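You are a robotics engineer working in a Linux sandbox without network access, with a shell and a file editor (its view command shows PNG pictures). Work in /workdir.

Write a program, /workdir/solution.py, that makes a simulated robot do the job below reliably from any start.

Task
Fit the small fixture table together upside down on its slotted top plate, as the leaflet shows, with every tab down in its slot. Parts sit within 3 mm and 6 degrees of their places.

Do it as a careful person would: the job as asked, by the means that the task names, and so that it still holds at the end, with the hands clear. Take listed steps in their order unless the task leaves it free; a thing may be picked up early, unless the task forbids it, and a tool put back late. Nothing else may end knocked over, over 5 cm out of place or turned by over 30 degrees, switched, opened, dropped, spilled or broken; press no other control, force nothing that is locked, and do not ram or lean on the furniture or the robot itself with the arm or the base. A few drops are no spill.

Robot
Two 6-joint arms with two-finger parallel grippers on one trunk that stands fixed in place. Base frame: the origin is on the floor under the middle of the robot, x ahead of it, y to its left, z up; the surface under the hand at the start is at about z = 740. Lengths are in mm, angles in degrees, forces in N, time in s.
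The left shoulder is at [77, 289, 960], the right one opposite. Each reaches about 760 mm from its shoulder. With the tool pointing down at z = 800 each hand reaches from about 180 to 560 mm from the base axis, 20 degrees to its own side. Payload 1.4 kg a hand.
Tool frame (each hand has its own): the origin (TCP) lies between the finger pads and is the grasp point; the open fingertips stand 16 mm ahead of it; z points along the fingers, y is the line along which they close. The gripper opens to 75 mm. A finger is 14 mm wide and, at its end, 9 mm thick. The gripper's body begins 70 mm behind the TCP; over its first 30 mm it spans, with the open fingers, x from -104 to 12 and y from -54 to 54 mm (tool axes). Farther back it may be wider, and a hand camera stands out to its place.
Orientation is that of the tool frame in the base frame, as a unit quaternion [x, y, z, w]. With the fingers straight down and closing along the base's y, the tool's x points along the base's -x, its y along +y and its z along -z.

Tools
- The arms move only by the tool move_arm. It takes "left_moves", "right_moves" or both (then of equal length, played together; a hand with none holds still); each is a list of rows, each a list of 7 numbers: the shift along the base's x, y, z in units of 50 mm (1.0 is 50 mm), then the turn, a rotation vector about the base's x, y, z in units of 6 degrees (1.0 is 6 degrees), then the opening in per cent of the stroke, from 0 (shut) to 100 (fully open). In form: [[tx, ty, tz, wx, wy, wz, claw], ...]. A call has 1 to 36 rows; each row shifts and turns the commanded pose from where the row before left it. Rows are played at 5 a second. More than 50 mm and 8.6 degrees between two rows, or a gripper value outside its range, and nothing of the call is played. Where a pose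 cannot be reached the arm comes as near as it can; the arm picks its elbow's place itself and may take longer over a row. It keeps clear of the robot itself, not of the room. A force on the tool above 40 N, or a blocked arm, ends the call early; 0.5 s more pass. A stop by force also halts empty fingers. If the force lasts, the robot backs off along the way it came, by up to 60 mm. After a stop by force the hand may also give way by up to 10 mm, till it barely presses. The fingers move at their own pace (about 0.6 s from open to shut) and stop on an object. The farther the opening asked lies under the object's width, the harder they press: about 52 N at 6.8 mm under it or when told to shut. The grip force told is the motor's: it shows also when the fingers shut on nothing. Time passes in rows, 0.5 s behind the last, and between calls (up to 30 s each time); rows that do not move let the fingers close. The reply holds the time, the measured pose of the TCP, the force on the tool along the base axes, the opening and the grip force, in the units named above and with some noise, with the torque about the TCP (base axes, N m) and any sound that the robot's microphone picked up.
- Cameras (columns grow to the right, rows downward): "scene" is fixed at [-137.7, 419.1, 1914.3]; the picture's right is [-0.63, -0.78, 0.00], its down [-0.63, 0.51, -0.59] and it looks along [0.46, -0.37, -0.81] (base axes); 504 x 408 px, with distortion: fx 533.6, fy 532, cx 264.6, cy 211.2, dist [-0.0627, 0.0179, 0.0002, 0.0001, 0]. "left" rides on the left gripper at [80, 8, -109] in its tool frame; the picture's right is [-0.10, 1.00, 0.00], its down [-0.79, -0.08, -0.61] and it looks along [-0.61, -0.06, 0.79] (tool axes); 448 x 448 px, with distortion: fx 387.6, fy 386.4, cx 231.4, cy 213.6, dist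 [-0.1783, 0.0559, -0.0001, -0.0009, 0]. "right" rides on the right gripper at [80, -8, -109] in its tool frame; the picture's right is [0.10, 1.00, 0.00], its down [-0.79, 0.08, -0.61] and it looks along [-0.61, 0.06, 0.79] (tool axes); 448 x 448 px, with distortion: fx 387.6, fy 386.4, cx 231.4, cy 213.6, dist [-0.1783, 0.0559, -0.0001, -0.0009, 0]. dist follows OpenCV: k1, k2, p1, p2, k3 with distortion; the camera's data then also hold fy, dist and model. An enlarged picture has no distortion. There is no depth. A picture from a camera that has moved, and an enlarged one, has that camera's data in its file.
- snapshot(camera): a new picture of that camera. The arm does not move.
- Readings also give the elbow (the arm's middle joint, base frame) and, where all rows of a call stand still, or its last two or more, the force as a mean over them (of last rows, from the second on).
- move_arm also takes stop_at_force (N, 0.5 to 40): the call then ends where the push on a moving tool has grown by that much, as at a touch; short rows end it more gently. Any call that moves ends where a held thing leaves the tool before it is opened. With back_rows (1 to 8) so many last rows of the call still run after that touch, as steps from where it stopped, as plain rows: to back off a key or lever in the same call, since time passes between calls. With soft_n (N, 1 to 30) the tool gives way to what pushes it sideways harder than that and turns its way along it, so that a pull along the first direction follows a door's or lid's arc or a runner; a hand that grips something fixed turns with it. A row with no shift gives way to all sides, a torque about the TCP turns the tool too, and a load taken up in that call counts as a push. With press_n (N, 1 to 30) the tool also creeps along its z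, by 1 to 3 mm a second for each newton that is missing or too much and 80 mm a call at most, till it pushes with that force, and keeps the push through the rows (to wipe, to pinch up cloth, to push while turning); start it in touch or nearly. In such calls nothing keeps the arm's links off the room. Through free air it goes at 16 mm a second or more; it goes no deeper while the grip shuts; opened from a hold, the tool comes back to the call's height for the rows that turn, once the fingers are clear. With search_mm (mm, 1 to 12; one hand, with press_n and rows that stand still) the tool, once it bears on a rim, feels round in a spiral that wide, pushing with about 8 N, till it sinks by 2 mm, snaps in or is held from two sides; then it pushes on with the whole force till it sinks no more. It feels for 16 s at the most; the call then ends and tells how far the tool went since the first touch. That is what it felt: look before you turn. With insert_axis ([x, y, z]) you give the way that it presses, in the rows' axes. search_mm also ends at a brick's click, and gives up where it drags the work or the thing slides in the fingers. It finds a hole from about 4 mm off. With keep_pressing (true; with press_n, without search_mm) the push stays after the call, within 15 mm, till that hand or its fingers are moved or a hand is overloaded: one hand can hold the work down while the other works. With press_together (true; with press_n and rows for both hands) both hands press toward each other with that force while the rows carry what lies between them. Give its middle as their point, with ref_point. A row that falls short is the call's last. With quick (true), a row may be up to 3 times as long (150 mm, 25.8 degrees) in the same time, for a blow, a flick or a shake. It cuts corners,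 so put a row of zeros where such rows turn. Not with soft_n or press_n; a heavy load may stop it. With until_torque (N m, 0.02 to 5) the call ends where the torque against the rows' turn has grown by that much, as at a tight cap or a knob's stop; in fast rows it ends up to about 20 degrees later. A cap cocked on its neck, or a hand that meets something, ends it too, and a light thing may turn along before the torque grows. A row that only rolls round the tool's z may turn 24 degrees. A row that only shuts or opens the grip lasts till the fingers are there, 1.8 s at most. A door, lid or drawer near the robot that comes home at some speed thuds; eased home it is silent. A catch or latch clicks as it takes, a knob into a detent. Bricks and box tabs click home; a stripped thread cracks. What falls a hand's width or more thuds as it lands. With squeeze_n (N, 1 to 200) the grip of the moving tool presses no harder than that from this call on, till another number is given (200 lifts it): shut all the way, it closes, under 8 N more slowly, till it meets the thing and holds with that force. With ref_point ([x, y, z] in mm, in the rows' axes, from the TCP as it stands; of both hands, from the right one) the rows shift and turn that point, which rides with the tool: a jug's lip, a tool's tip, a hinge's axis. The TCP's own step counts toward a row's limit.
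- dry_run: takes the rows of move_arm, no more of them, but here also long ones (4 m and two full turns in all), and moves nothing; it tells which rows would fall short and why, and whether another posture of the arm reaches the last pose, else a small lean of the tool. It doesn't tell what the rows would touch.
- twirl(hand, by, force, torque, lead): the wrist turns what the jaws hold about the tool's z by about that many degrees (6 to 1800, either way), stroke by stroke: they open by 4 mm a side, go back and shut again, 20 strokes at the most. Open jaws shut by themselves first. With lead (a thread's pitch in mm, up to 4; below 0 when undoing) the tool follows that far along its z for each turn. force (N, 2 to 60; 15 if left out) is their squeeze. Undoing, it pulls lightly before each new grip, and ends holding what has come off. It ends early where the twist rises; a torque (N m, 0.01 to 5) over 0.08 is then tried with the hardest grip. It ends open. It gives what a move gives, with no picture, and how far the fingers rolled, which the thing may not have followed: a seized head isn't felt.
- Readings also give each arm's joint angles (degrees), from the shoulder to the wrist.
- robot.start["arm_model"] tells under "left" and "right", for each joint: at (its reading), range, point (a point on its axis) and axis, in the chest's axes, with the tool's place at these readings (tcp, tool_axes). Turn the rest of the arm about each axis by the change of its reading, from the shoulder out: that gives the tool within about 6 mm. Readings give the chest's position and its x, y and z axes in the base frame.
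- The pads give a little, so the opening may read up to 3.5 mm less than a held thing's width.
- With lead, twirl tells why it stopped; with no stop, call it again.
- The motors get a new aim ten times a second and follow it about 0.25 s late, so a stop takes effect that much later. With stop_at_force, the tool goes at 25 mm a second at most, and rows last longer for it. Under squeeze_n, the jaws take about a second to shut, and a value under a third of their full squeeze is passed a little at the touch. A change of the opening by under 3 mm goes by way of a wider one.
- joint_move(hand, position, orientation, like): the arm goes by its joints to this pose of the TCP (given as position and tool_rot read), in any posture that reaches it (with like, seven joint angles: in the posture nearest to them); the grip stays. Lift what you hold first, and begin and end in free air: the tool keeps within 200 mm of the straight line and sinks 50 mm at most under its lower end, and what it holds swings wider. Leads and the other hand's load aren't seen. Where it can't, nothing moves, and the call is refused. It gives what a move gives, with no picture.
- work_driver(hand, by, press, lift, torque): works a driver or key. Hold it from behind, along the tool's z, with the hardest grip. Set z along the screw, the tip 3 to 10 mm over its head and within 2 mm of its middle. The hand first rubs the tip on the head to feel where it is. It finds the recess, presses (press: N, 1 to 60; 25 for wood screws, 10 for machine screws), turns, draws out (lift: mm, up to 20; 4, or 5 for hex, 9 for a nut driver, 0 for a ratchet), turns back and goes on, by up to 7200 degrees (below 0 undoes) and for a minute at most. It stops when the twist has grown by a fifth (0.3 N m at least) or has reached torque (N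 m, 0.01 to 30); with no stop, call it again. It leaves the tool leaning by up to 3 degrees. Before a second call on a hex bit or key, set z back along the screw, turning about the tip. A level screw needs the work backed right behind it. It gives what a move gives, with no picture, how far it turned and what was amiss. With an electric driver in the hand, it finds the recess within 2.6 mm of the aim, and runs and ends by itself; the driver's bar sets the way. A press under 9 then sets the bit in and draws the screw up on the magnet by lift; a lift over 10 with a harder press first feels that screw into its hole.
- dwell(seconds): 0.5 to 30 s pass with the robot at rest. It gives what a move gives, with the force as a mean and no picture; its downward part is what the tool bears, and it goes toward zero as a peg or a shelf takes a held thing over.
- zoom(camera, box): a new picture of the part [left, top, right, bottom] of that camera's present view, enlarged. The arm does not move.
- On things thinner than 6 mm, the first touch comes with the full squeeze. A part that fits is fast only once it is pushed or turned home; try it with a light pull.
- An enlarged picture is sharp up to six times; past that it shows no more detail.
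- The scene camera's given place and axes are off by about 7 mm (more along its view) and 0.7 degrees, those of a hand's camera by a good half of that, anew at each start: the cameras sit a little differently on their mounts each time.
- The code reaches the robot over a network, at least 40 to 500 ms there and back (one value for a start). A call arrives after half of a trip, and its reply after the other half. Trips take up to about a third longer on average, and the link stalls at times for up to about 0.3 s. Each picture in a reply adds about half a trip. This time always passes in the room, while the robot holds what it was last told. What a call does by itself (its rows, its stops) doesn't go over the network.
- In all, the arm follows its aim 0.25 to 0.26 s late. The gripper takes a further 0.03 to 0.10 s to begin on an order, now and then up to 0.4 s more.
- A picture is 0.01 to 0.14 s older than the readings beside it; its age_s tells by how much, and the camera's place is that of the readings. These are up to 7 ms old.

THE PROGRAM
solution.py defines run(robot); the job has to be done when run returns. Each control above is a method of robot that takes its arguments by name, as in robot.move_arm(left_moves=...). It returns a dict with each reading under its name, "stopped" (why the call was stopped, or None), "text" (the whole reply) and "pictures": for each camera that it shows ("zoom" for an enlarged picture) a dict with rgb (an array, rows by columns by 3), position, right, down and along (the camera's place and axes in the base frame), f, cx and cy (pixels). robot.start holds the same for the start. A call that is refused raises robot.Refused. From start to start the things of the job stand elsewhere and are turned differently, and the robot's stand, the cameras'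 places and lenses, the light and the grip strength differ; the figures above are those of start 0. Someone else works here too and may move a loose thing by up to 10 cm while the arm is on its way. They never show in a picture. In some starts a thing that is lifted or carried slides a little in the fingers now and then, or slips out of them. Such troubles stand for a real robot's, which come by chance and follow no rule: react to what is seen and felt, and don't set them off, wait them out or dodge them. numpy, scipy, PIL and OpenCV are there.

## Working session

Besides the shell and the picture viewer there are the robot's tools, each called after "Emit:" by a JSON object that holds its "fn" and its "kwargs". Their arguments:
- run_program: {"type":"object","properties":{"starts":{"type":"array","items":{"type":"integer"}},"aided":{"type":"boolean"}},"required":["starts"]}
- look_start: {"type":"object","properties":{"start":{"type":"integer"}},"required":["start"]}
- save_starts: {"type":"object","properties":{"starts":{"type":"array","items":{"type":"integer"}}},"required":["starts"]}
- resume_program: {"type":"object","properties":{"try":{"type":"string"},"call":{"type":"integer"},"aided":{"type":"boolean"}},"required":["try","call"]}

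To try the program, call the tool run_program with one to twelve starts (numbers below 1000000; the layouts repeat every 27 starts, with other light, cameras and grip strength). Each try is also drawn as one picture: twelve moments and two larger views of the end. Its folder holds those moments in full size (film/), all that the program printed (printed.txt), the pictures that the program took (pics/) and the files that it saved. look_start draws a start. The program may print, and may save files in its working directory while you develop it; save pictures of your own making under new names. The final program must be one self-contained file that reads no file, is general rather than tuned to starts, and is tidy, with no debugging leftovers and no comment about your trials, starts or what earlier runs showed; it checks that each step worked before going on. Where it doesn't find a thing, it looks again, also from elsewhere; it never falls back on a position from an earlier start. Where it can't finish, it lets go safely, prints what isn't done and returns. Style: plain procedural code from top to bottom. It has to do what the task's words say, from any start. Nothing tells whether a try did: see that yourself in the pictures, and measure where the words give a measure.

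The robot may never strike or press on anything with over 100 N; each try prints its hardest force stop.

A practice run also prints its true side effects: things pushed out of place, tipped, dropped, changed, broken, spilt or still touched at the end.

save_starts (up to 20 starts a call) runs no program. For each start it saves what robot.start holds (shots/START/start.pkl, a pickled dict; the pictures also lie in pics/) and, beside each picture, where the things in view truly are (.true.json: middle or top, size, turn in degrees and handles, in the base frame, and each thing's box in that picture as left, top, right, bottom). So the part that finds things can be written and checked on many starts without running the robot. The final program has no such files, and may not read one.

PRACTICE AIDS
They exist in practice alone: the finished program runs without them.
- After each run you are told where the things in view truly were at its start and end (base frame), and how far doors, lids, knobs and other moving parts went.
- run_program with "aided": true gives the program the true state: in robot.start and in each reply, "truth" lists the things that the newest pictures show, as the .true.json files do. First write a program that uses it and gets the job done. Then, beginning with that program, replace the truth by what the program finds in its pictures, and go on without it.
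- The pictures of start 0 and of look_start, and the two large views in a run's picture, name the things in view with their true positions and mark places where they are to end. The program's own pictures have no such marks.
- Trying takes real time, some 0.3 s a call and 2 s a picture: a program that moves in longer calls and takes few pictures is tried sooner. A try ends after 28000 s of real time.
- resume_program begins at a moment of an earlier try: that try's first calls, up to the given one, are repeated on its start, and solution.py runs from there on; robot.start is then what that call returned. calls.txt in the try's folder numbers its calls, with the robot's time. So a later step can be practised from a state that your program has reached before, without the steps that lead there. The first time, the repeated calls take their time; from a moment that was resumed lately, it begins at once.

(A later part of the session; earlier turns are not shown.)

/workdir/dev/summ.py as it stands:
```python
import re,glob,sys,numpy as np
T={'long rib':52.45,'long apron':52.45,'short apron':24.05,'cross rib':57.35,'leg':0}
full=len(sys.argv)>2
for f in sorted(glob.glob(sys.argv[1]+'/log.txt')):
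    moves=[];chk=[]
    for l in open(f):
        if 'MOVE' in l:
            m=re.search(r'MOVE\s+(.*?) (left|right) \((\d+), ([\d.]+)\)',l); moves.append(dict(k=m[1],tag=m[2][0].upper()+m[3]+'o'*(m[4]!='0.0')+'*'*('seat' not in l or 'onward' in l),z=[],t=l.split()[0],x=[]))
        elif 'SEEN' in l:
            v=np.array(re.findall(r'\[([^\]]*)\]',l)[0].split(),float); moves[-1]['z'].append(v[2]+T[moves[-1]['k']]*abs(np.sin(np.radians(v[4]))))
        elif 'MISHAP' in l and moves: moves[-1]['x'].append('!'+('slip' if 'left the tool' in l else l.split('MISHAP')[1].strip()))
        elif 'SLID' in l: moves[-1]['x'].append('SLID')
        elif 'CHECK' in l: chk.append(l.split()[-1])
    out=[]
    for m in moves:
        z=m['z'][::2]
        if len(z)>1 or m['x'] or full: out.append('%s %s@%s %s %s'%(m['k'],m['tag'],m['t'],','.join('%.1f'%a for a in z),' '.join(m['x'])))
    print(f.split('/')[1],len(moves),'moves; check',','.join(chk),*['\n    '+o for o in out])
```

Emit:
{"fn": "run_program", "kwargs": {"starts": [15,14,108,111,117,128,130,134,113,110,118,124]}}

```text
start 15: the program ran to its end; ended at 904 s after 416 calls; force stops 0; side effects: none; picture: runs/039_start15/film.png
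truly, at the start (base frame, mm): long rib middle [454.0, 357.0, 767.0], turned 0.0 degrees; long rib middle [454.0, 311.0, 767.0], turned 0.0 degrees; cross rib middle [494.0, -75.0, 767.0], turned 0.0 degrees; cross rib middle [494.0, -115.0, 767.0], turned 0.0 degrees; cross rib middle [494.0, -155.0, 767.0], turned 0.0 degrees; cross rib middle [494.0, -195.0, 767.0], turned 0.0 degrees; long apron middle [454.0, 449.0, 767.0], turned 0.0 degrees; long apron middle [454.0, 403.0, 767.0], turned 0.0 degrees; short apron middle [494.0, -235.0, 767.0], turned 0.0 degrees; short apron middle [494.0, -275.0, 767.0], turned 0.0 degrees; square leg middle [286.0, 0.0, 785.0], turned -50.0 degrees; square leg middle [269.0, -80.0, 785.0], turned 76.0 degrees; square leg middle [372.0, -206.0, 785.0], turned -108.0 degrees; square leg middle [284.0, -242.0, 785.0], turned -157.0 degrees; slotted top plate middle [439.0, 110.0, 743.0], turned -90.0 degrees; drive roll middle [359.0, -525.0, 746.0], turned -90.0 degrees
truly, at the end (base frame, mm): long rib middle [478.0, 110.0, 761.0], turned -90.0 degrees; long rib middle [400.0, 110.0, 761.0], turned -90.0 degrees; cross rib middle [439.0, 188.0, 761.0], turned 0.0 degrees; cross rib middle [439.0, 136.0, 761.0], turned 0.0 degrees; cross rib middle [439.0, 84.0, 761.0], turned 0.0 degrees; cross rib middle [439.0, 31.0, 761.0], turned 0.0 degrees; long apron middle [515.0, 110.0, 761.0], turned -90.0 degrees; long apron middle [363.0, 110.0, 761.0], turned -90.0 degrees; short apron middle [439.0, 226.0, 761.0], turned 0.0 degrees; short apron middle [439.0, -6.0, 761.0], turned 0.0 degrees; square leg middle [496.0, 207.0, 791.0], turned 0.0 degrees; square leg middle [381.0, 207.0, 791.0], turned -180.0 degrees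; square leg middle [496.0, 12.0, 791.0], turned -90.0 degrees; square leg middle [381.0, 12.0, 791.0], turned -90.0 degrees; drive roll middle [359.0, -525.0, 746.0], turned -90.0 degrees; drive roll middle [359.0, -605.0, 746.0], turned -90.0 degrees
The table is put together.

start 14: the program ran to its end; ended at 1157 s after 497 calls; force stops 0; side effects: none; picture: runs/039_start14/film.png
truly, at the start (base frame, mm): long rib middle [454.0, 207.0, 767.0], turned 0.0 degrees; long rib middle [454.0, 161.0, 767.0], turned 0.0 degrees; cross rib middle [494.0, -225.0, 767.0], turned 0.0 degrees; cross rib middle [494.0, -265.0, 767.0], turned 0.0 degrees; cross rib middle [494.0, -305.0, 767.0], turned 0.0 degrees; cross rib middle [494.0, -345.0, 767.0], turned 0.0 degrees; long apron middle [454.0, 299.0, 767.0], turned 0.0 degrees; long apron middle [454.0, 253.0, 767.0], turned 0.0 degrees; short apron middle [494.0, -385.0, 767.0], turned 0.0 degrees; short apron middle [494.0, -425.0, 767.0], turned 0.0 degrees; square leg middle [285.0, -95.0, 785.0], turned -140.0 degrees; square leg middle [284.0, -219.0, 785.0], turned 175.0 degrees; square leg middle [335.0, -505.0, 785.0], turned -178.0 degrees; square leg middle [672.0, -443.0, 785.0], turned 50.0 degrees; drive roll middle [359.0, -675.0, 746.0], turned -90.0 degrees; drive roll middle [359.0, -755.0, 746.0], turned -90.0 degrees
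truly, at the end (base frame, mm): long rib middle [400.0, -40.0, 761.0], turned -90.0 degrees; long rib middle [478.0, -40.0, 761.0], turned -90.0 degrees; cross rib middle [439.0, -119.0, 761.0], turned 0.0 degrees; cross rib middle [439.0, -66.0, 761.0], turned 0.0 degrees; cross rib middle [439.0, 39.0, 761.0], turned 0.0 degrees; cross rib middle [439.0, -14.0, 761.0], turned 0.0 degrees; long apron middle [515.0, -40.0, 761.0], turned -90.0 degrees; long apron middle [363.0, -40.0, 761.0], turned -90.0 degrees; short apron middle [439.0, -156.0, 761.0], turned 0.0 degrees; short apron middle [439.0, 76.0, 761.0], turned 0.0 degrees; square leg middle [497.0, -138.0, 791.0], turned -180.0 degrees; square leg middle [382.0, -138.0, 791.0], turned 180.0 degrees; square leg middle [382.0, 58.0, 791.0], turned -90.0 degrees; square leg middle [497.0, 57.0, 791.0], turned 180.0 degrees; drive roll middle [359.0, -675.0, 746.0], turned -90.0 degrees; pressure arm middle [446.0, -700.0, 754.0], turned -86.0 degrees
The table is put together.

start 108: the program ran to its end; ended at 963 s after 442 calls; force stops 0; side effects: none; picture: runs/039_start108/film.png
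truly, at the start (base frame, mm): long rib middle [504.0, 257.0, 767.0], turned 0.0 degrees; long rib middle [504.0, 211.0, 767.0], turned 0.0 degrees; cross rib middle [544.0, -175.0, 767.0], turned 0.0 degrees; cross rib middle [544.0, -215.0, 767.0], turned 0.0 degrees; cross rib middle [544.0, -255.0, 767.0], turned 0.0 degrees; cross rib middle [544.0, -295.0, 767.0], turned 0.0 degrees; long apron middle [504.0, 349.0, 767.0], turned 0.0 degrees; long apron middle [504.0, 303.0, 767.0], turned 0.0 degrees; short apron middle [544.0, -335.0, 767.0], turned 0.0 degrees; short apron middle [544.0, -375.0, 767.0], turned 0.0 degrees; square leg middle [456.0, -459.0, 785.0], turned -9.0 degrees; square leg middle [593.0, -492.0, 785.0], turned 80.0 degrees; square leg middle [372.0, -153.0, 785.0], turned 42.0 degrees; square leg middle [423.0, -282.0, 785.0], turned -150.0 degrees; drive roll middle [409.0, -625.0, 746.0], turned -90.0 degrees; drive roll middle [409.0, -705.0, 746.0], turned -90.0 degrees
truly, at the end (base frame, mm): long rib middle [450.0, 10.0, 761.0], turned -90.0 degrees; long rib middle [528.0, 10.0, 761.0], turned -90.0 degrees; cross rib middle [489.0, 36.0, 761.0], turned 0.0 degrees; cross rib middle [489.0, 89.0, 761.0], turned 0.0 degrees; cross rib middle [489.0, -16.0, 761.0], turned 0.0 degrees; cross rib middle [489.0, -69.0, 761.0], turned 0.0 degrees; long apron middle [556.0, -177.0, 781.0], turned 178.0 degrees; long apron middle [504.0, 303.0, 767.0], turned 0.0 degrees; short apron middle [544.0, -335.0, 767.0], turned 0.0 degrees; short apron middle [544.0, -375.0, 767.0], turned 0.0 degrees; square leg middle [456.0, -459.0, 785.0], turned -9.0 degrees; square leg middle [593.0, -492.0, 785.0], turned 80.0 degrees; square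 leg middle [330.0, -270.0, 785.0], turned 2.0 degrees; square leg middle [423.0, -282.0, 785.0], turned -150.0 degrees; drive roll middle [409.0, -625.0, 746.0], turned -90.0 degrees; drive roll middle [409.0, -705.0, 746.0], turned -90.0 degrees
814 s: a long apron does not go into its seat
836 s: a long apron does not go into a groove
855 s: a long apron does not go into a groove
874 s: a long apron does not go into a groove
894 s: a long apron does not go into a groove
913 s: a long apron does not go into a groove
932 s: a long apron does not go into a groove
951 s: a long apron does not go into a groove
Not fitted: long apron, long apron, short apron, short apron, leg, leg, leg, leg

start 111: the program ran to its end; ended at 952 s after 463 calls; force stops 0; side effects: none; picture: runs/039_start111/film.png
truly, at the start (base frame, mm): long rib middle [454.0, 357.0, 767.0], turned 0.0 degrees; long rib middle [454.0, 311.0, 767.0], turned 0.0 degrees; cross rib middle [494.0, -75.0, 767.0], turned 0.0 degrees; cross rib middle [494.0, -115.0, 767.0], turned 0.0 degrees; cross rib middle [494.0, -155.0, 767.0], turned 0.0 degrees; cross rib middle [494.0, -195.0, 767.0], turned 0.0 degrees; long apron middle [454.0, 449.0, 767.0], turned 0.0 degrees; long apron middle [454.0, 403.0, 767.0], turned 0.0 degrees; short apron middle [494.0, -235.0, 767.0], turned 0.0 degrees; short apron middle [494.0, -275.0, 767.0], turned 0.0 degrees; square leg middle [369.0, -117.0, 785.0], turned 4.0 degrees; square leg middle [307.0, 100.0, 785.0], turned -69.0 degrees; square leg middle [289.0, 41.0, 785.0], turned -138.0 degrees; square leg middle [368.0, -62.0, 785.0], turned 28.0 degrees; drive roll middle [359.0, -525.0, 746.0], turned -90.0 degrees;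 drive roll middle [359.0, -605.0, 746.0], turned -90.0 degrees
truly, at the end (base frame, mm): long rib middle [400.0, 110.0, 761.0], turned -90.0 degrees; long rib middle [478.0, 110.0, 761.0], turned -90.0 degrees; cross rib middle [439.0, 188.0, 761.0], turned 0.0 degrees; cross rib middle [439.0, 31.0, 761.0], turned 0.0 degrees; cross rib middle [439.0, 136.0, 761.0], turned 0.0 degrees; cross rib middle [439.0, 84.0, 761.0], turned 0.0 degrees; long apron middle [363.0, 110.0, 761.0], turned -90.0 degrees; long apron middle [515.0, 110.0, 761.0], turned -90.0 degrees; short apron middle [439.0, 226.0, 761.0], turned 0.0 degrees; short apron middle [439.0, -6.0, 761.0], turned 0.0 degrees; square leg middle [497.0, 12.0, 791.0], turned 90.0 degrees; square leg middle [381.0, 12.0, 791.0], turned 180.0 degrees; square leg middle [382.0, 207.0, 791.0], turned -90.0 degrees; square leg middle [496.0, 207.0, 791.0], turned 90.0 degrees; drive roll middle [359.0, -525.0, 746.0], turned -90.0 degrees; drive roll middle [359.0, -605.0, 746.0], turned -90.0 degrees
The table is put together.

start 117: the program ran to its end; ended at 1053 s after 478 calls; force stops 0; side effects: none; picture: runs/039_start117/film.png
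truly, at the start (base frame, mm): long rib middle [504.0, 307.0, 767.0], turned 0.0 degrees; long rib middle [504.0, 261.0, 767.0], turned 0.0 degrees; cross rib middle [544.0, -125.0, 767.0], turned 0.0 degrees; cross rib middle [544.0, -165.0, 767.0], turned 0.0 degrees; cross rib middle [544.0, -205.0, 767.0], turned 0.0 degrees; cross rib middle [544.0, -245.0, 767.0], turned 0.0 degrees; long apron middle [504.0, 399.0, 767.0], turned 0.0 degrees; long apron middle [504.0, 353.0, 767.0], turned 0.0 degrees; short apron middle [544.0, -285.0, 767.0], turned 0.0 degrees; short apron middle [544.0, -325.0, 767.0], turned 0.0 degrees; square leg middle [423.0, -155.0, 785.0], turned 143.0 degrees; square leg middle [335.0, -299.0, 785.0], turned -117.0 degrees; square leg middle [369.0, -43.0, 785.0], turned 95.0 degrees; square leg middle [413.0, -365.0, 785.0], turned -135.0 degrees; drive roll middle [409.0, -575.0, 746.0], turned -90.0 degrees; drive roll middle [409.0, -655.0, 746.0], turned -90.0 degrees
truly, at the end (base frame, mm): long rib middle [450.0, 60.0, 761.0], turned -90.0 degrees; long rib middle [528.0, 60.0, 761.0], turned -90.0 degrees; cross rib middle [489.0, 138.0, 761.0], turned 0.0 degrees; cross rib middle [489.0, 86.0, 761.0], turned 0.0 degrees; cross rib middle [489.0, -19.0, 761.0], turned 0.0 degrees; cross rib middle [489.0, 34.0, 761.0], turned 0.0 degrees; long apron middle [565.0, 60.0, 761.0], turned -90.0 degrees; long apron middle [413.0, 60.0, 761.0], turned -90.0 degrees; short apron middle [489.0, -56.0, 761.0], turned 0.0 degrees; short apron middle [489.0, 176.0, 761.0], turned 0.0 degrees; square leg middle [547.0, 157.0, 791.0], turned 180.0 degrees; square leg middle [546.0, -38.0, 791.0], turned -90.0 degrees; square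 leg middle [432.0, 157.0, 791.0], turned 180.0 degrees; square leg middle [431.0, -38.0, 791.0], turned -90.0 degrees; drive roll middle [409.0, -575.0, 746.0], turned -90.0 degrees; drive roll middle [409.0, -655.0, 746.0], turned -90.0 degrees
The table is put together.

start 128: the program ran to its end; ended at 853 s after 422 calls; force stops 0; side effects: none; picture: runs/039_start128/film.png
truly, at the start (base frame, mm): long rib middle [454.0, 307.0, 767.0], turned 0.0 degrees; long rib middle [454.0, 261.0, 767.0], turned 0.0 degrees; cross rib middle [494.0, -125.0, 767.0], turned 0.0 degrees; cross rib middle [494.0, -165.0, 767.0], turned 0.0 degrees; cross rib middle [494.0, -205.0, 767.0], turned 0.0 degrees; cross rib middle [494.0, -245.0, 767.0], turned 0.0 degrees; long apron middle [454.0, 399.0, 767.0], turned 0.0 degrees; long apron middle [454.0, 353.0, 767.0], turned 0.0 degrees; short apron middle [494.0, -285.0, 767.0], turned 0.0 degrees; short apron middle [494.0, -325.0, 767.0], turned 0.0 degrees; square leg middle [348.0, -172.0, 785.0], turned 145.0 degrees; square leg middle [341.0, -262.0, 785.0], turned -42.0 degrees; square leg middle [311.0, -26.0, 785.0], turned 113.0 degrees; square leg middle [273.0, -322.0, 785.0], turned -93.0 degrees; slotted top plate middle [439.0, 60.0, 743.0], turned -90.0 degrees; drive roll middle [359.0, -575.0, 746.0], turned -90.0 degrees
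truly, at the end (base frame, mm): long rib middle [400.0, 60.0, 761.0], turned -90.0 degrees; long rib middle [478.0, 60.0, 761.0], turned -90.0 degrees; cross rib middle [439.0, 86.0, 761.0], turned 0.0 degrees; cross rib middle [439.0, 34.0, 761.0], turned 0.0 degrees; cross rib middle [439.0, -19.0, 761.0], turned 0.0 degrees; cross rib middle [439.0, 138.0, 761.0], turned 0.0 degrees; long apron middle [515.0, 60.0, 761.0], turned -90.0 degrees; long apron middle [363.0, 60.0, 761.0], turned -90.0 degrees; short apron middle [439.0, -56.0, 761.0], turned 0.0 degrees; short apron middle [439.0, 176.0, 761.0], turned 0.0 degrees; square leg middle [382.0, 157.0, 791.0], turned 180.0 degrees; square leg middle [381.0, -38.0, 791.0], turned -90.0 degrees; square leg middle [497.0, 157.0, 791.0], turned 179.0 degrees; square leg middle [496.0, -37.0, 791.0], turned -180.0 degrees; drive roll middle [359.0, -575.0, 746.0], turned -90.0 degrees; drive roll middle [359.0, -655.0, 746.0], turned -90.0 degrees
The table is put together.

start 130: the program ran to its end; ended at 933 s after 442 calls; force stops 0; side effects: none; picture: runs/039_start130/film.png
truly, at the start (base frame, mm): long rib middle [504.0, 357.0, 767.0], turned 0.0 degrees; long rib middle [504.0, 311.0, 767.0], turned 0.0 degrees; cross rib middle [544.0, -75.0, 767.0], turned 0.0 degrees; cross rib middle [544.0, -115.0, 767.0], turned 0.0 degrees; cross rib middle [544.0, -155.0, 767.0], turned 0.0 degrees; cross rib middle [544.0, -195.0, 767.0], turned 0.0 degrees; long apron middle [504.0, 449.0, 767.0], turned 0.0 degrees; long apron middle [504.0, 403.0, 767.0], turned 0.0 degrees; short apron middle [544.0, -235.0, 767.0], turned 0.0 degrees; short apron middle [544.0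, -275.0, 767.0], turned 0.0 degrees; square leg middle [614.0, -13.0, 785.0], turned -76.0 degrees; square leg middle [354.0, -194.0, 785.0], turned 26.0 degrees; square leg middle [439.0, -332.0, 785.0], turned 141.0 degrees; square leg middle [321.0, 17.0, 785.0], turned -70.0 degrees; slotted top plate middle [489.0, 110.0, 743.0], turned -90.0 degrees; drive roll middle [409.0, -525.0, 746.0], turned -90.0 degrees
truly, at the end (base frame, mm): long rib middle [528.0, 110.0, 761.0], turned -90.0 degrees; long rib middle [451.0, 110.0, 761.0], turned -90.0 degrees; cross rib middle [490.0, 188.0, 761.0], turned 0.0 degrees; cross rib middle [489.0, 136.0, 761.0], turned 0.0 degrees; cross rib middle [489.0, 84.0, 761.0], turned 0.0 degrees; cross rib middle [489.0, 32.0, 761.0], turned 0.0 degrees; long apron middle [413.0, 110.0, 761.0], turned -90.0 degrees; long apron middle [565.0, 110.0, 761.0], turned -90.0 degrees; short apron middle [490.0, 226.0, 761.0], turned 0.0 degrees; short apron middle [489.0, -6.0, 761.0], turned 0.0 degrees; square leg middle [432.0, 207.0, 791.0], turned 0.0 degrees; square leg middle [547.0, 12.0, 791.0], turned 90.0 degrees; square leg middle [431.0, 12.0, 791.0], turned 180.0 degrees; square leg middle [547.0, 207.0, 791.0], turned 0.0 degrees; drive roll middle [409.0, -525.0, 746.0], turned -90.0 degrees; drive roll middle [409.0, -605.0, 746.0], turned -90.0 degrees
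153 s: the left arm was stopped: stopped in row 10 (left hand): the held thing left the tool; the commanded pose is now the measured one
The table is put together.

start 134: the program ran to its end; ended at 942 s after 456 calls; force stops 0; side effects: none; picture: runs/039_start134/film.png
truly, at the start (base frame, mm): long rib middle [504.0, 357.0, 767.0], turned 0.0 degrees; long rib middle [504.0, 311.0, 767.0], turned 0.0 degrees; cross rib middle [544.0, -75.0, 767.0], turned 0.0 degrees; cross rib middle [544.0, -115.0, 767.0], turned 0.0 degrees; cross rib middle [544.0, -155.0, 767.0], turned 0.0 degrees; cross rib middle [544.0, -195.0, 767.0], turned 0.0 degrees; long apron middle [504.0, 449.0, 767.0], turned 0.0 degrees; long apron middle [504.0, 403.0, 767.0], turned 0.0 degrees; short apron middle [544.0, -235.0, 767.0], turned 0.0 degrees; short apron middle [544.0, -275.0, 767.0], turned 0.0 degrees; square leg middle [342.0, -119.0, 785.0], turned 176.0 degrees; square leg middle [340.0, 31.0, 785.0], turned 24.0 degrees; square leg middle [418.0, -264.0, 785.0], turned 4.0 degrees; square leg middle [413.0, -176.0, 785.0], turned -110.0 degrees; drive roll middle [409.0, -525.0, 746.0], turned -90.0 degrees; slotted top plate middle [489.0, 110.0, 743.0], turned -90.0 degrees
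truly, at the end (base frame, mm): long rib middle [528.0, 110.0, 761.0], turned -90.0 degrees; long rib middle [451.0, 110.0, 761.0], turned -90.0 degrees; cross rib middle [489.0, 189.0, 761.0], turned 0.0 degrees; cross rib middle [489.0, 32.0, 761.0], turned 0.0 degrees; cross rib middle [489.0, 84.0, 761.0], turned 0.0 degrees; cross rib middle [489.0, 136.0, 761.0], turned 0.0 degrees; long apron middle [413.0, 110.0, 761.0], turned -90.0 degrees; long apron middle [565.0, 110.0, 761.0], turned -90.0 degrees; short apron middle [489.0, 226.0, 761.0], turned 0.0 degrees; short apron middle [489.0, -6.0, 761.0], turned 0.0 degrees; square leg middle [432.0, 207.0, 791.0], turned -90.0 degrees; square leg middle [547.0, 207.0, 791.0], turned 90.0 degrees; square leg middle [431.0, 12.0, 791.0], turned 0.0 degrees; square leg middle [547.0, 12.0, 791.0], turned 0.0 degrees; drive roll middle [409.0, -525.0, 746.0], turned -90.0 degrees; drive roll middle [409.0, -605.0, 746.0], turned -90.0 degrees
The table is put together.

start 113: the program ran to its end; ended at 771 s after 381 calls; force stops 0; side effects: none; picture: runs/039_start113/film.png
truly, at the start (base frame, mm): long rib middle [404.0, 357.0, 767.0], turned 0.0 degrees; long rib middle [404.0, 311.0, 767.0], turned 0.0 degrees; cross rib middle [444.0, -75.0, 767.0], turned 0.0 degrees; cross rib middle [444.0, -115.0, 767.0], turned 0.0 degrees; cross rib middle [444.0, -155.0, 767.0], turned 0.0 degrees; cross rib middle [444.0, -195.0, 767.0], turned 0.0 degrees; long apron middle [404.0, 449.0, 767.0], turned 0.0 degrees; long apron middle [404.0, 403.0, 767.0], turned 0.0 degrees; short apron middle [444.0, -235.0, 767.0], turned 0.0 degrees; short apron middle [444.0, -275.0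, 767.0], turned 0.0 degrees; square leg middle [245.0, -306.0, 785.0], turned 52.0 degrees; square leg middle [552.0, 99.0, 785.0], turned -91.0 degrees; square leg middle [360.0, -425.0, 785.0], turned 119.0 degrees; square leg middle [239.0, -73.0, 785.0], turned 59.0 degrees; drive roll middle [309.0, -525.0, 746.0], turned -90.0 degrees; slotted top plate middle [389.0, 110.0, 743.0], turned -90.0 degrees
truly, at the end (base frame, mm): long rib middle [427.0, 110.0, 761.0], turned -90.0 degrees; long rib middle [382.0, 111.0, 748.0], turned -90.0 degrees; cross rib middle [444.0, -75.0, 767.0], turned 0.0 degrees; cross rib middle [444.0, -115.0, 767.0], turned 0.0 degrees; cross rib middle [444.0, -155.0, 767.0], turned 0.0 degrees; cross rib middle [444.0, -195.0, 767.0], turned 0.0 degrees; long apron middle [404.0, 449.0, 767.0], turned 0.0 degrees; long apron middle [404.0, 403.0, 767.0], turned 0.0 degrees; short apron middle [444.0, -235.0, 767.0], turned 0.0 degrees; short apron middle [444.0, -275.0, 767.0], turned 0.0 degrees; square leg middle [245.0, -306.0, 785.0], turned 52.0 degrees; square leg middle [552.0, 99.0, 785.0], turned -91.0 degrees; square leg middle [360.0, -425.0, 785.0], turned 119.0 degrees; square leg middle [239.0, -73.0, 785.0], turned 59.0 degrees; drive roll middle [309.0, -525.0, 746.0], turned -90.0 degrees; pressure arm middle [396.0, -550.0, 754.0], turned -86.0 degrees
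294 s: a long rib has slipped out of the fingers
295 s: the left arm was stopped: stopped in row 1 (left hand): the held thing left the tool; the commanded pose is now the measured one
460 s: a long rib is not where it was
583 s: no long rib is to be seen
735 s: no long rib is to be seen
Not fitted: long rib, cross rib, cross rib, cross rib, cross rib, long apron, long apron, short apron, short apron, leg, leg, leg, leg

start 110: the program ran to its end; ended at 843 s after 382 calls; force stops 0; side effects: none; picture: runs/039_start110/film.png
truly, at the start (base frame, mm): long rib middle [404.0, 307.0, 767.0], turned 0.0 degrees; long rib middle [404.0, 261.0, 767.0], turned 0.0 degrees; cross rib middle [444.0, -125.0, 767.0], turned 0.0 degrees; cross rib middle [444.0, -165.0, 767.0], turned 0.0 degrees; cross rib middle [444.0, -205.0, 767.0], turned 0.0 degrees; cross rib middle [444.0, -245.0, 767.0], turned 0.0 degrees; long apron middle [404.0, 399.0, 767.0], turned 0.0 degrees; long apron middle [404.0, 353.0, 767.0], turned 0.0 degrees; short apron middle [444.0, -285.0, 767.0], turned 0.0 degrees; short apron middle [444.0, -325.0, 767.0], turned 0.0 degrees; square leg middle [350.0, -408.0, 785.0], turned -42.0 degrees; square leg middle [296.0, -135.0, 785.0], turned -79.0 degrees; square leg middle [243.0, -203.0, 785.0], turned -157.0 degrees; square leg middle [320.0, -349.0, 785.0], turned 165.0 degrees; drive roll middle [309.0, -575.0, 746.0], turned -90.0 degrees; pressure arm middle [396.0, -600.0, 754.0], turned -86.0 degrees
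truly, at the end (base frame, mm): long rib middle [351.0, 60.0, 761.0], turned -90.0 degrees; long rib middle [428.0, 60.0, 761.0], turned -90.0 degrees; cross rib middle [389.0, 34.0, 761.0], turned 0.0 degrees; cross rib middle [389.0, 86.0, 761.0], turned 0.0 degrees; cross rib middle [389.0, 138.0, 761.0], turned 0.0 degrees; cross rib middle [389.0, -19.0, 761.0], turned 0.0 degrees; long apron middle [465.0, 60.0, 761.0], turned -90.0 degrees; long apron middle [313.0, 60.0, 761.0], turned -90.0 degrees; short apron middle [389.0, 176.0, 761.0], turned 0.0 degrees; short apron middle [389.0, -56.0, 761.0], turned 0.0 degrees; square leg middle [446.0, -38.0, 791.0], turned 0.0 degrees; square leg middle [332.0, 157.0, 791.0], turned 0.0 degrees; square leg middle [446.0, 157.0, 791.0], turned -90.0 degrees; square leg middle [331.0, -38.0, 791.0], turned 180.0 degrees; drive roll middle [309.0, -575.0, 746.0], turned -90.0 degrees; pressure arm middle [396.0, -600.0, 754.0], turned -86.0 degrees
The table is put together.

start 118: the program ran to its end; ended at 908 s after 411 calls; force stops 0; side effects: none; picture: runs/039_start118/film.png
truly, at the start (base frame, mm): long rib middle [404.0, 307.0, 767.0], turned 0.0 degrees; long rib middle [404.0, 261.0, 767.0], turned 0.0 degrees; cross rib middle [444.0, -125.0, 767.0], turned 0.0 degrees; cross rib middle [444.0, -165.0, 767.0], turned 0.0 degrees; cross rib middle [444.0, -205.0, 767.0], turned 0.0 degrees; cross rib middle [444.0, -245.0, 767.0], turned 0.0 degrees; long apron middle [404.0, 399.0, 767.0], turned 0.0 degrees; long apron middle [404.0, 353.0, 767.0], turned 0.0 degrees; short apron middle [444.0, -285.0, 767.0], turned 0.0 degrees; short apron middle [444.0,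 -325.0, 767.0], turned 0.0 degrees; square leg middle [310.0, -172.0, 785.0], turned -164.0 degrees; square leg middle [387.0, -424.0, 785.0], turned -91.0 degrees; square leg middle [241.0, -240.0, 785.0], turned -92.0 degrees; square leg middle [287.0, -331.0, 785.0], turned 158.0 degrees; slotted top plate middle [389.0, 60.0, 743.0], turned -90.0 degrees; leaflet middle [674.0, -51.0, 873.0], turned -89.0 degrees
truly, at the end (base frame, mm): long rib middle [428.0, 60.0, 761.0], turned -90.0 degrees; long rib middle [350.0, 60.0, 761.0], turned -90.0 degrees; cross rib middle [389.0, 86.0, 761.0], turned 0.0 degrees; cross rib middle [389.0, 34.0, 761.0], turned 0.0 degrees; cross rib middle [389.0, -19.0, 761.0], turned 0.0 degrees; cross rib middle [389.0, 138.0, 761.0], turned 0.0 degrees; long apron middle [313.0, 60.0, 761.0], turned -90.0 degrees; long apron middle [465.0, 60.0, 761.0], turned -90.0 degrees; short apron middle [389.0, -56.0, 761.0], turned 0.0 degrees; short apron middle [389.0, 176.0, 761.0], turned 0.0 degrees; square leg middle [447.0, 157.0, 791.0], turned -91.0 degrees; square leg middle [332.0, 158.0, 791.0], turned 0.0 degrees; square leg middle [446.0, -38.0, 791.0], turned -180.0 degrees; square leg middle [332.0, -38.0, 791.0], turned -180.0 degrees; drive roll middle [309.0, -575.0, 746.0], turned -90.0 degrees; pressure arm middle [396.0, -600.0, 754.0], turned -86.0 degrees
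The table is put together.

start 124: the program ran to its end; ended at 831 s after 422 calls; force stops 0; side effects: none; picture: runs/039_start124/film.png
truly, at the start (base frame, mm): long rib middle [454.0, 257.0, 767.0], turned 0.0 degrees; long rib middle [454.0, 211.0, 767.0], turned 0.0 degrees; cross rib middle [494.0, -175.0, 767.0], turned 0.0 degrees; cross rib middle [494.0, -215.0, 767.0], turned 0.0 degrees; cross rib middle [494.0, -255.0, 767.0], turned 0.0 degrees; cross rib middle [494.0, -295.0, 767.0], turned 0.0 degrees; long apron middle [454.0, 349.0, 767.0], turned 0.0 degrees; long apron middle [454.0, 303.0, 767.0], turned 0.0 degrees; short apron middle [494.0, -335.0, 767.0], turned 0.0 degrees; short apron middle [494.0, -375.0, 767.0], turned 0.0 degrees; square leg middle [368.0, -382.0, 785.0], turned -107.0 degrees; square leg middle [314.0, -37.0, 785.0], turned 169.0 degrees; square leg middle [293.0, -114.0, 785.0], turned 15.0 degrees; square leg middle [290.0, -313.0, 785.0], turned 125.0 degrees; drive roll middle [359.0, -625.0, 746.0], turned -90.0 degrees; slotted top plate middle [439.0, 10.0, 743.0], turned -90.0 degrees
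truly, at the end (base frame, mm): long rib middle [401.0, 10.0, 761.0], turned -90.0 degrees; long rib middle [478.0, 10.0, 761.0], turned -90.0 degrees; cross rib middle [439.0, 36.0, 761.0], turned 0.0 degrees; cross rib middle [439.0, -16.0, 761.0], turned 0.0 degrees; cross rib middle [439.0, -68.0, 761.0], turned 0.0 degrees; cross rib middle [439.0, 88.0, 761.0], turned 0.0 degrees; long apron middle [363.0, 10.0, 761.0], turned -90.0 degrees; long apron middle [515.0, 10.0, 761.0], turned -90.0 degrees; short apron middle [439.0, -106.0, 761.0], turned 0.0 degrees; short apron middle [439.0, 126.0, 761.0], turned 0.0 degrees; square leg middle [496.0, -88.0, 791.0], turned -90.0 degrees; square leg middle [382.0, 108.0, 791.0], turned 180.0 degrees; square leg middle [497.0, 107.0, 791.0], turned 90.0 degrees; square leg middle [381.0, -88.0, 791.0], turned 90.0 degrees; drive roll middle [359.0, -625.0, 746.0], turned -90.0 degrees; pressure arm middle [446.0, -650.0, 754.0], turned -86.0 degrees
The table is put together.
```

```bash
cd /workdir; ls; wc -l src/*; python dev/summ.py 'runs/039*'; cat /tmp/p1.txt | tail -30
```

```text
dev
log.txt
old
pics
runs
shots
solution.py
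src
start0
view
  222 src/10_base.py
  205 src/20_vision.py
  249 src/25_find.py
  180 src/30_motion.py
  180 src/40_survey.py
  149 src/50_plan.py
  147 src/60_pick.py
  230 src/70_fit.py
  160 src/80_run.py
 1722 total
039_start108 10 moves; check  
    long apron R48o@472.9 -0.8,6.8  
    long apron R42o@556.1 3.7,1.8,1.2,1.4,2.4,6.4,9.0,1.3 !a long apron does not go into its seat !a long apron does not go into a groove !a long apron does not go into a groove !a long apron does not go into a groove !a long apron does not go into a groove !a long apron does not go into a groove !a long apron does not go into a groove !a long apron does not go into a groove
039_start110 14 moves; check 1,0
039_start111 18 moves; check 0
039_start113 2 moves; check  
    long rib L20@187.8 7.6,7.8,7.9 !a long rib has slipped out of the fingers !slip !a long rib is not where it was !no long rib is to be seen !no long rib is to be seen
039_start117 18 moves; check 1,0
039_start118 15 moves; check 0
039_start124 16 moves; check 0
039_start128 16 moves; check 0
039_start130 17 moves; check 0 
    long rib L20@116.2  !slip
039_start134 18 moves; check 4,2,1,0
039_start14 15 moves; check 0 
    long rib L20@307.4 11.3,11.9,11.8,12.5,4.3 
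039_start15 15 moves; check 0
4 (439.0, 60.0) L20(2) L20(2) | R35(13) R28(4) R12(4) R20(1) | L20(2) L20(2) | *sR12(41)>439,-56 L12(4) R12(3) | R20(1) L20(1) R20(1) L20(1) | leaf 99 23s
6 (439.0, 110.0) L20(2) L20(2) | R35(9) L35(6) R12(4) R20(2) | L20(2) L20(2) | *sR20(29)>494,-75 L35(6) R12(3) | L35(5) R28(4) R20(2) L20(0) | leaf 99 22s
7 (489.0, 10.0) L35(6) L20(2) | R20(8) R35(6) R12(3) R12(3) | L42o(34) L20(1) | *lR20(0)>329,-345 R48(28) R12(3) | R35(5) *lR20(31)>329,55 L20(2) R35(6) R20(1) | leaf 99 52s
8 (439.0, 160.0) L20(2) L20(2) | *lL20(1)>279,-120 *lR20(1)>279,-270 R35(6) L28(4) R20(2) L20(1) | L20(3) L20(2) | *sR12(27)>494,-25 R20(1) L20(1) | *lR20(25)>279,5 R35(6) L20(1) R20(2) L20(1) | leaf 99 180s
9 (489.0, 60.0) L28(4) L20(2) | *cR28(27)>489,33 L20(1) *lR20(1)>329,-395 R35(6) R12(4) R20(1) | L35o(24) L20(2) | *sR12(43)>489,-56 *lR20(1)>379,-195 L28(4) R20(1) | L35(6) R28(4) *lR20(25)>329,55 R20(2) L20(2) | leaf 99 167s
10 (389.0, 60.0) L20(2) L20(1) | R12(4) R12(4) R12(4) R28(4) | L20(2) L20(2) | *sR12(28)>389,-56 L20(2) R20(1) | L28(3) R20(1) R20(1) L20(1) | leaf 75 24s
11 (439.0, 60.0) L20(2) L20(2) | *lL20(1)>304,255 R35(12) R20(5) R28(4) R12(4) | L35(6) L20(2) | *lR20(1)>329,-195 *sR12(34)>439,-56 L12(4) R12(3) | R35(5) L20(0) R20(2) L20(1) | leaf 99 56s
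12 (439.0, 60.0) L20(2) L20(2) | R35(12) R20(5) R12(4) R12(4) | L20(2) L20(1) | *sR12(33)>439,-56 L12(4) R12(3) | L35(9) R20(4) L28(4) R20(1) | leaf 99 46s
13 (439.0, 160.0) L20(2) L20(2) | *lL20(1)>279,-170 *lL20(1)>279,230 *lL20(0)>304,330 L20(8) R20(7) R35(6) L28(4) | L20(3) L20(2) | *sR12(28)>439,43 L20(2) R12(4) | L20(1) L20(1) R20(1) L20(0) | leaf 99 83s
```

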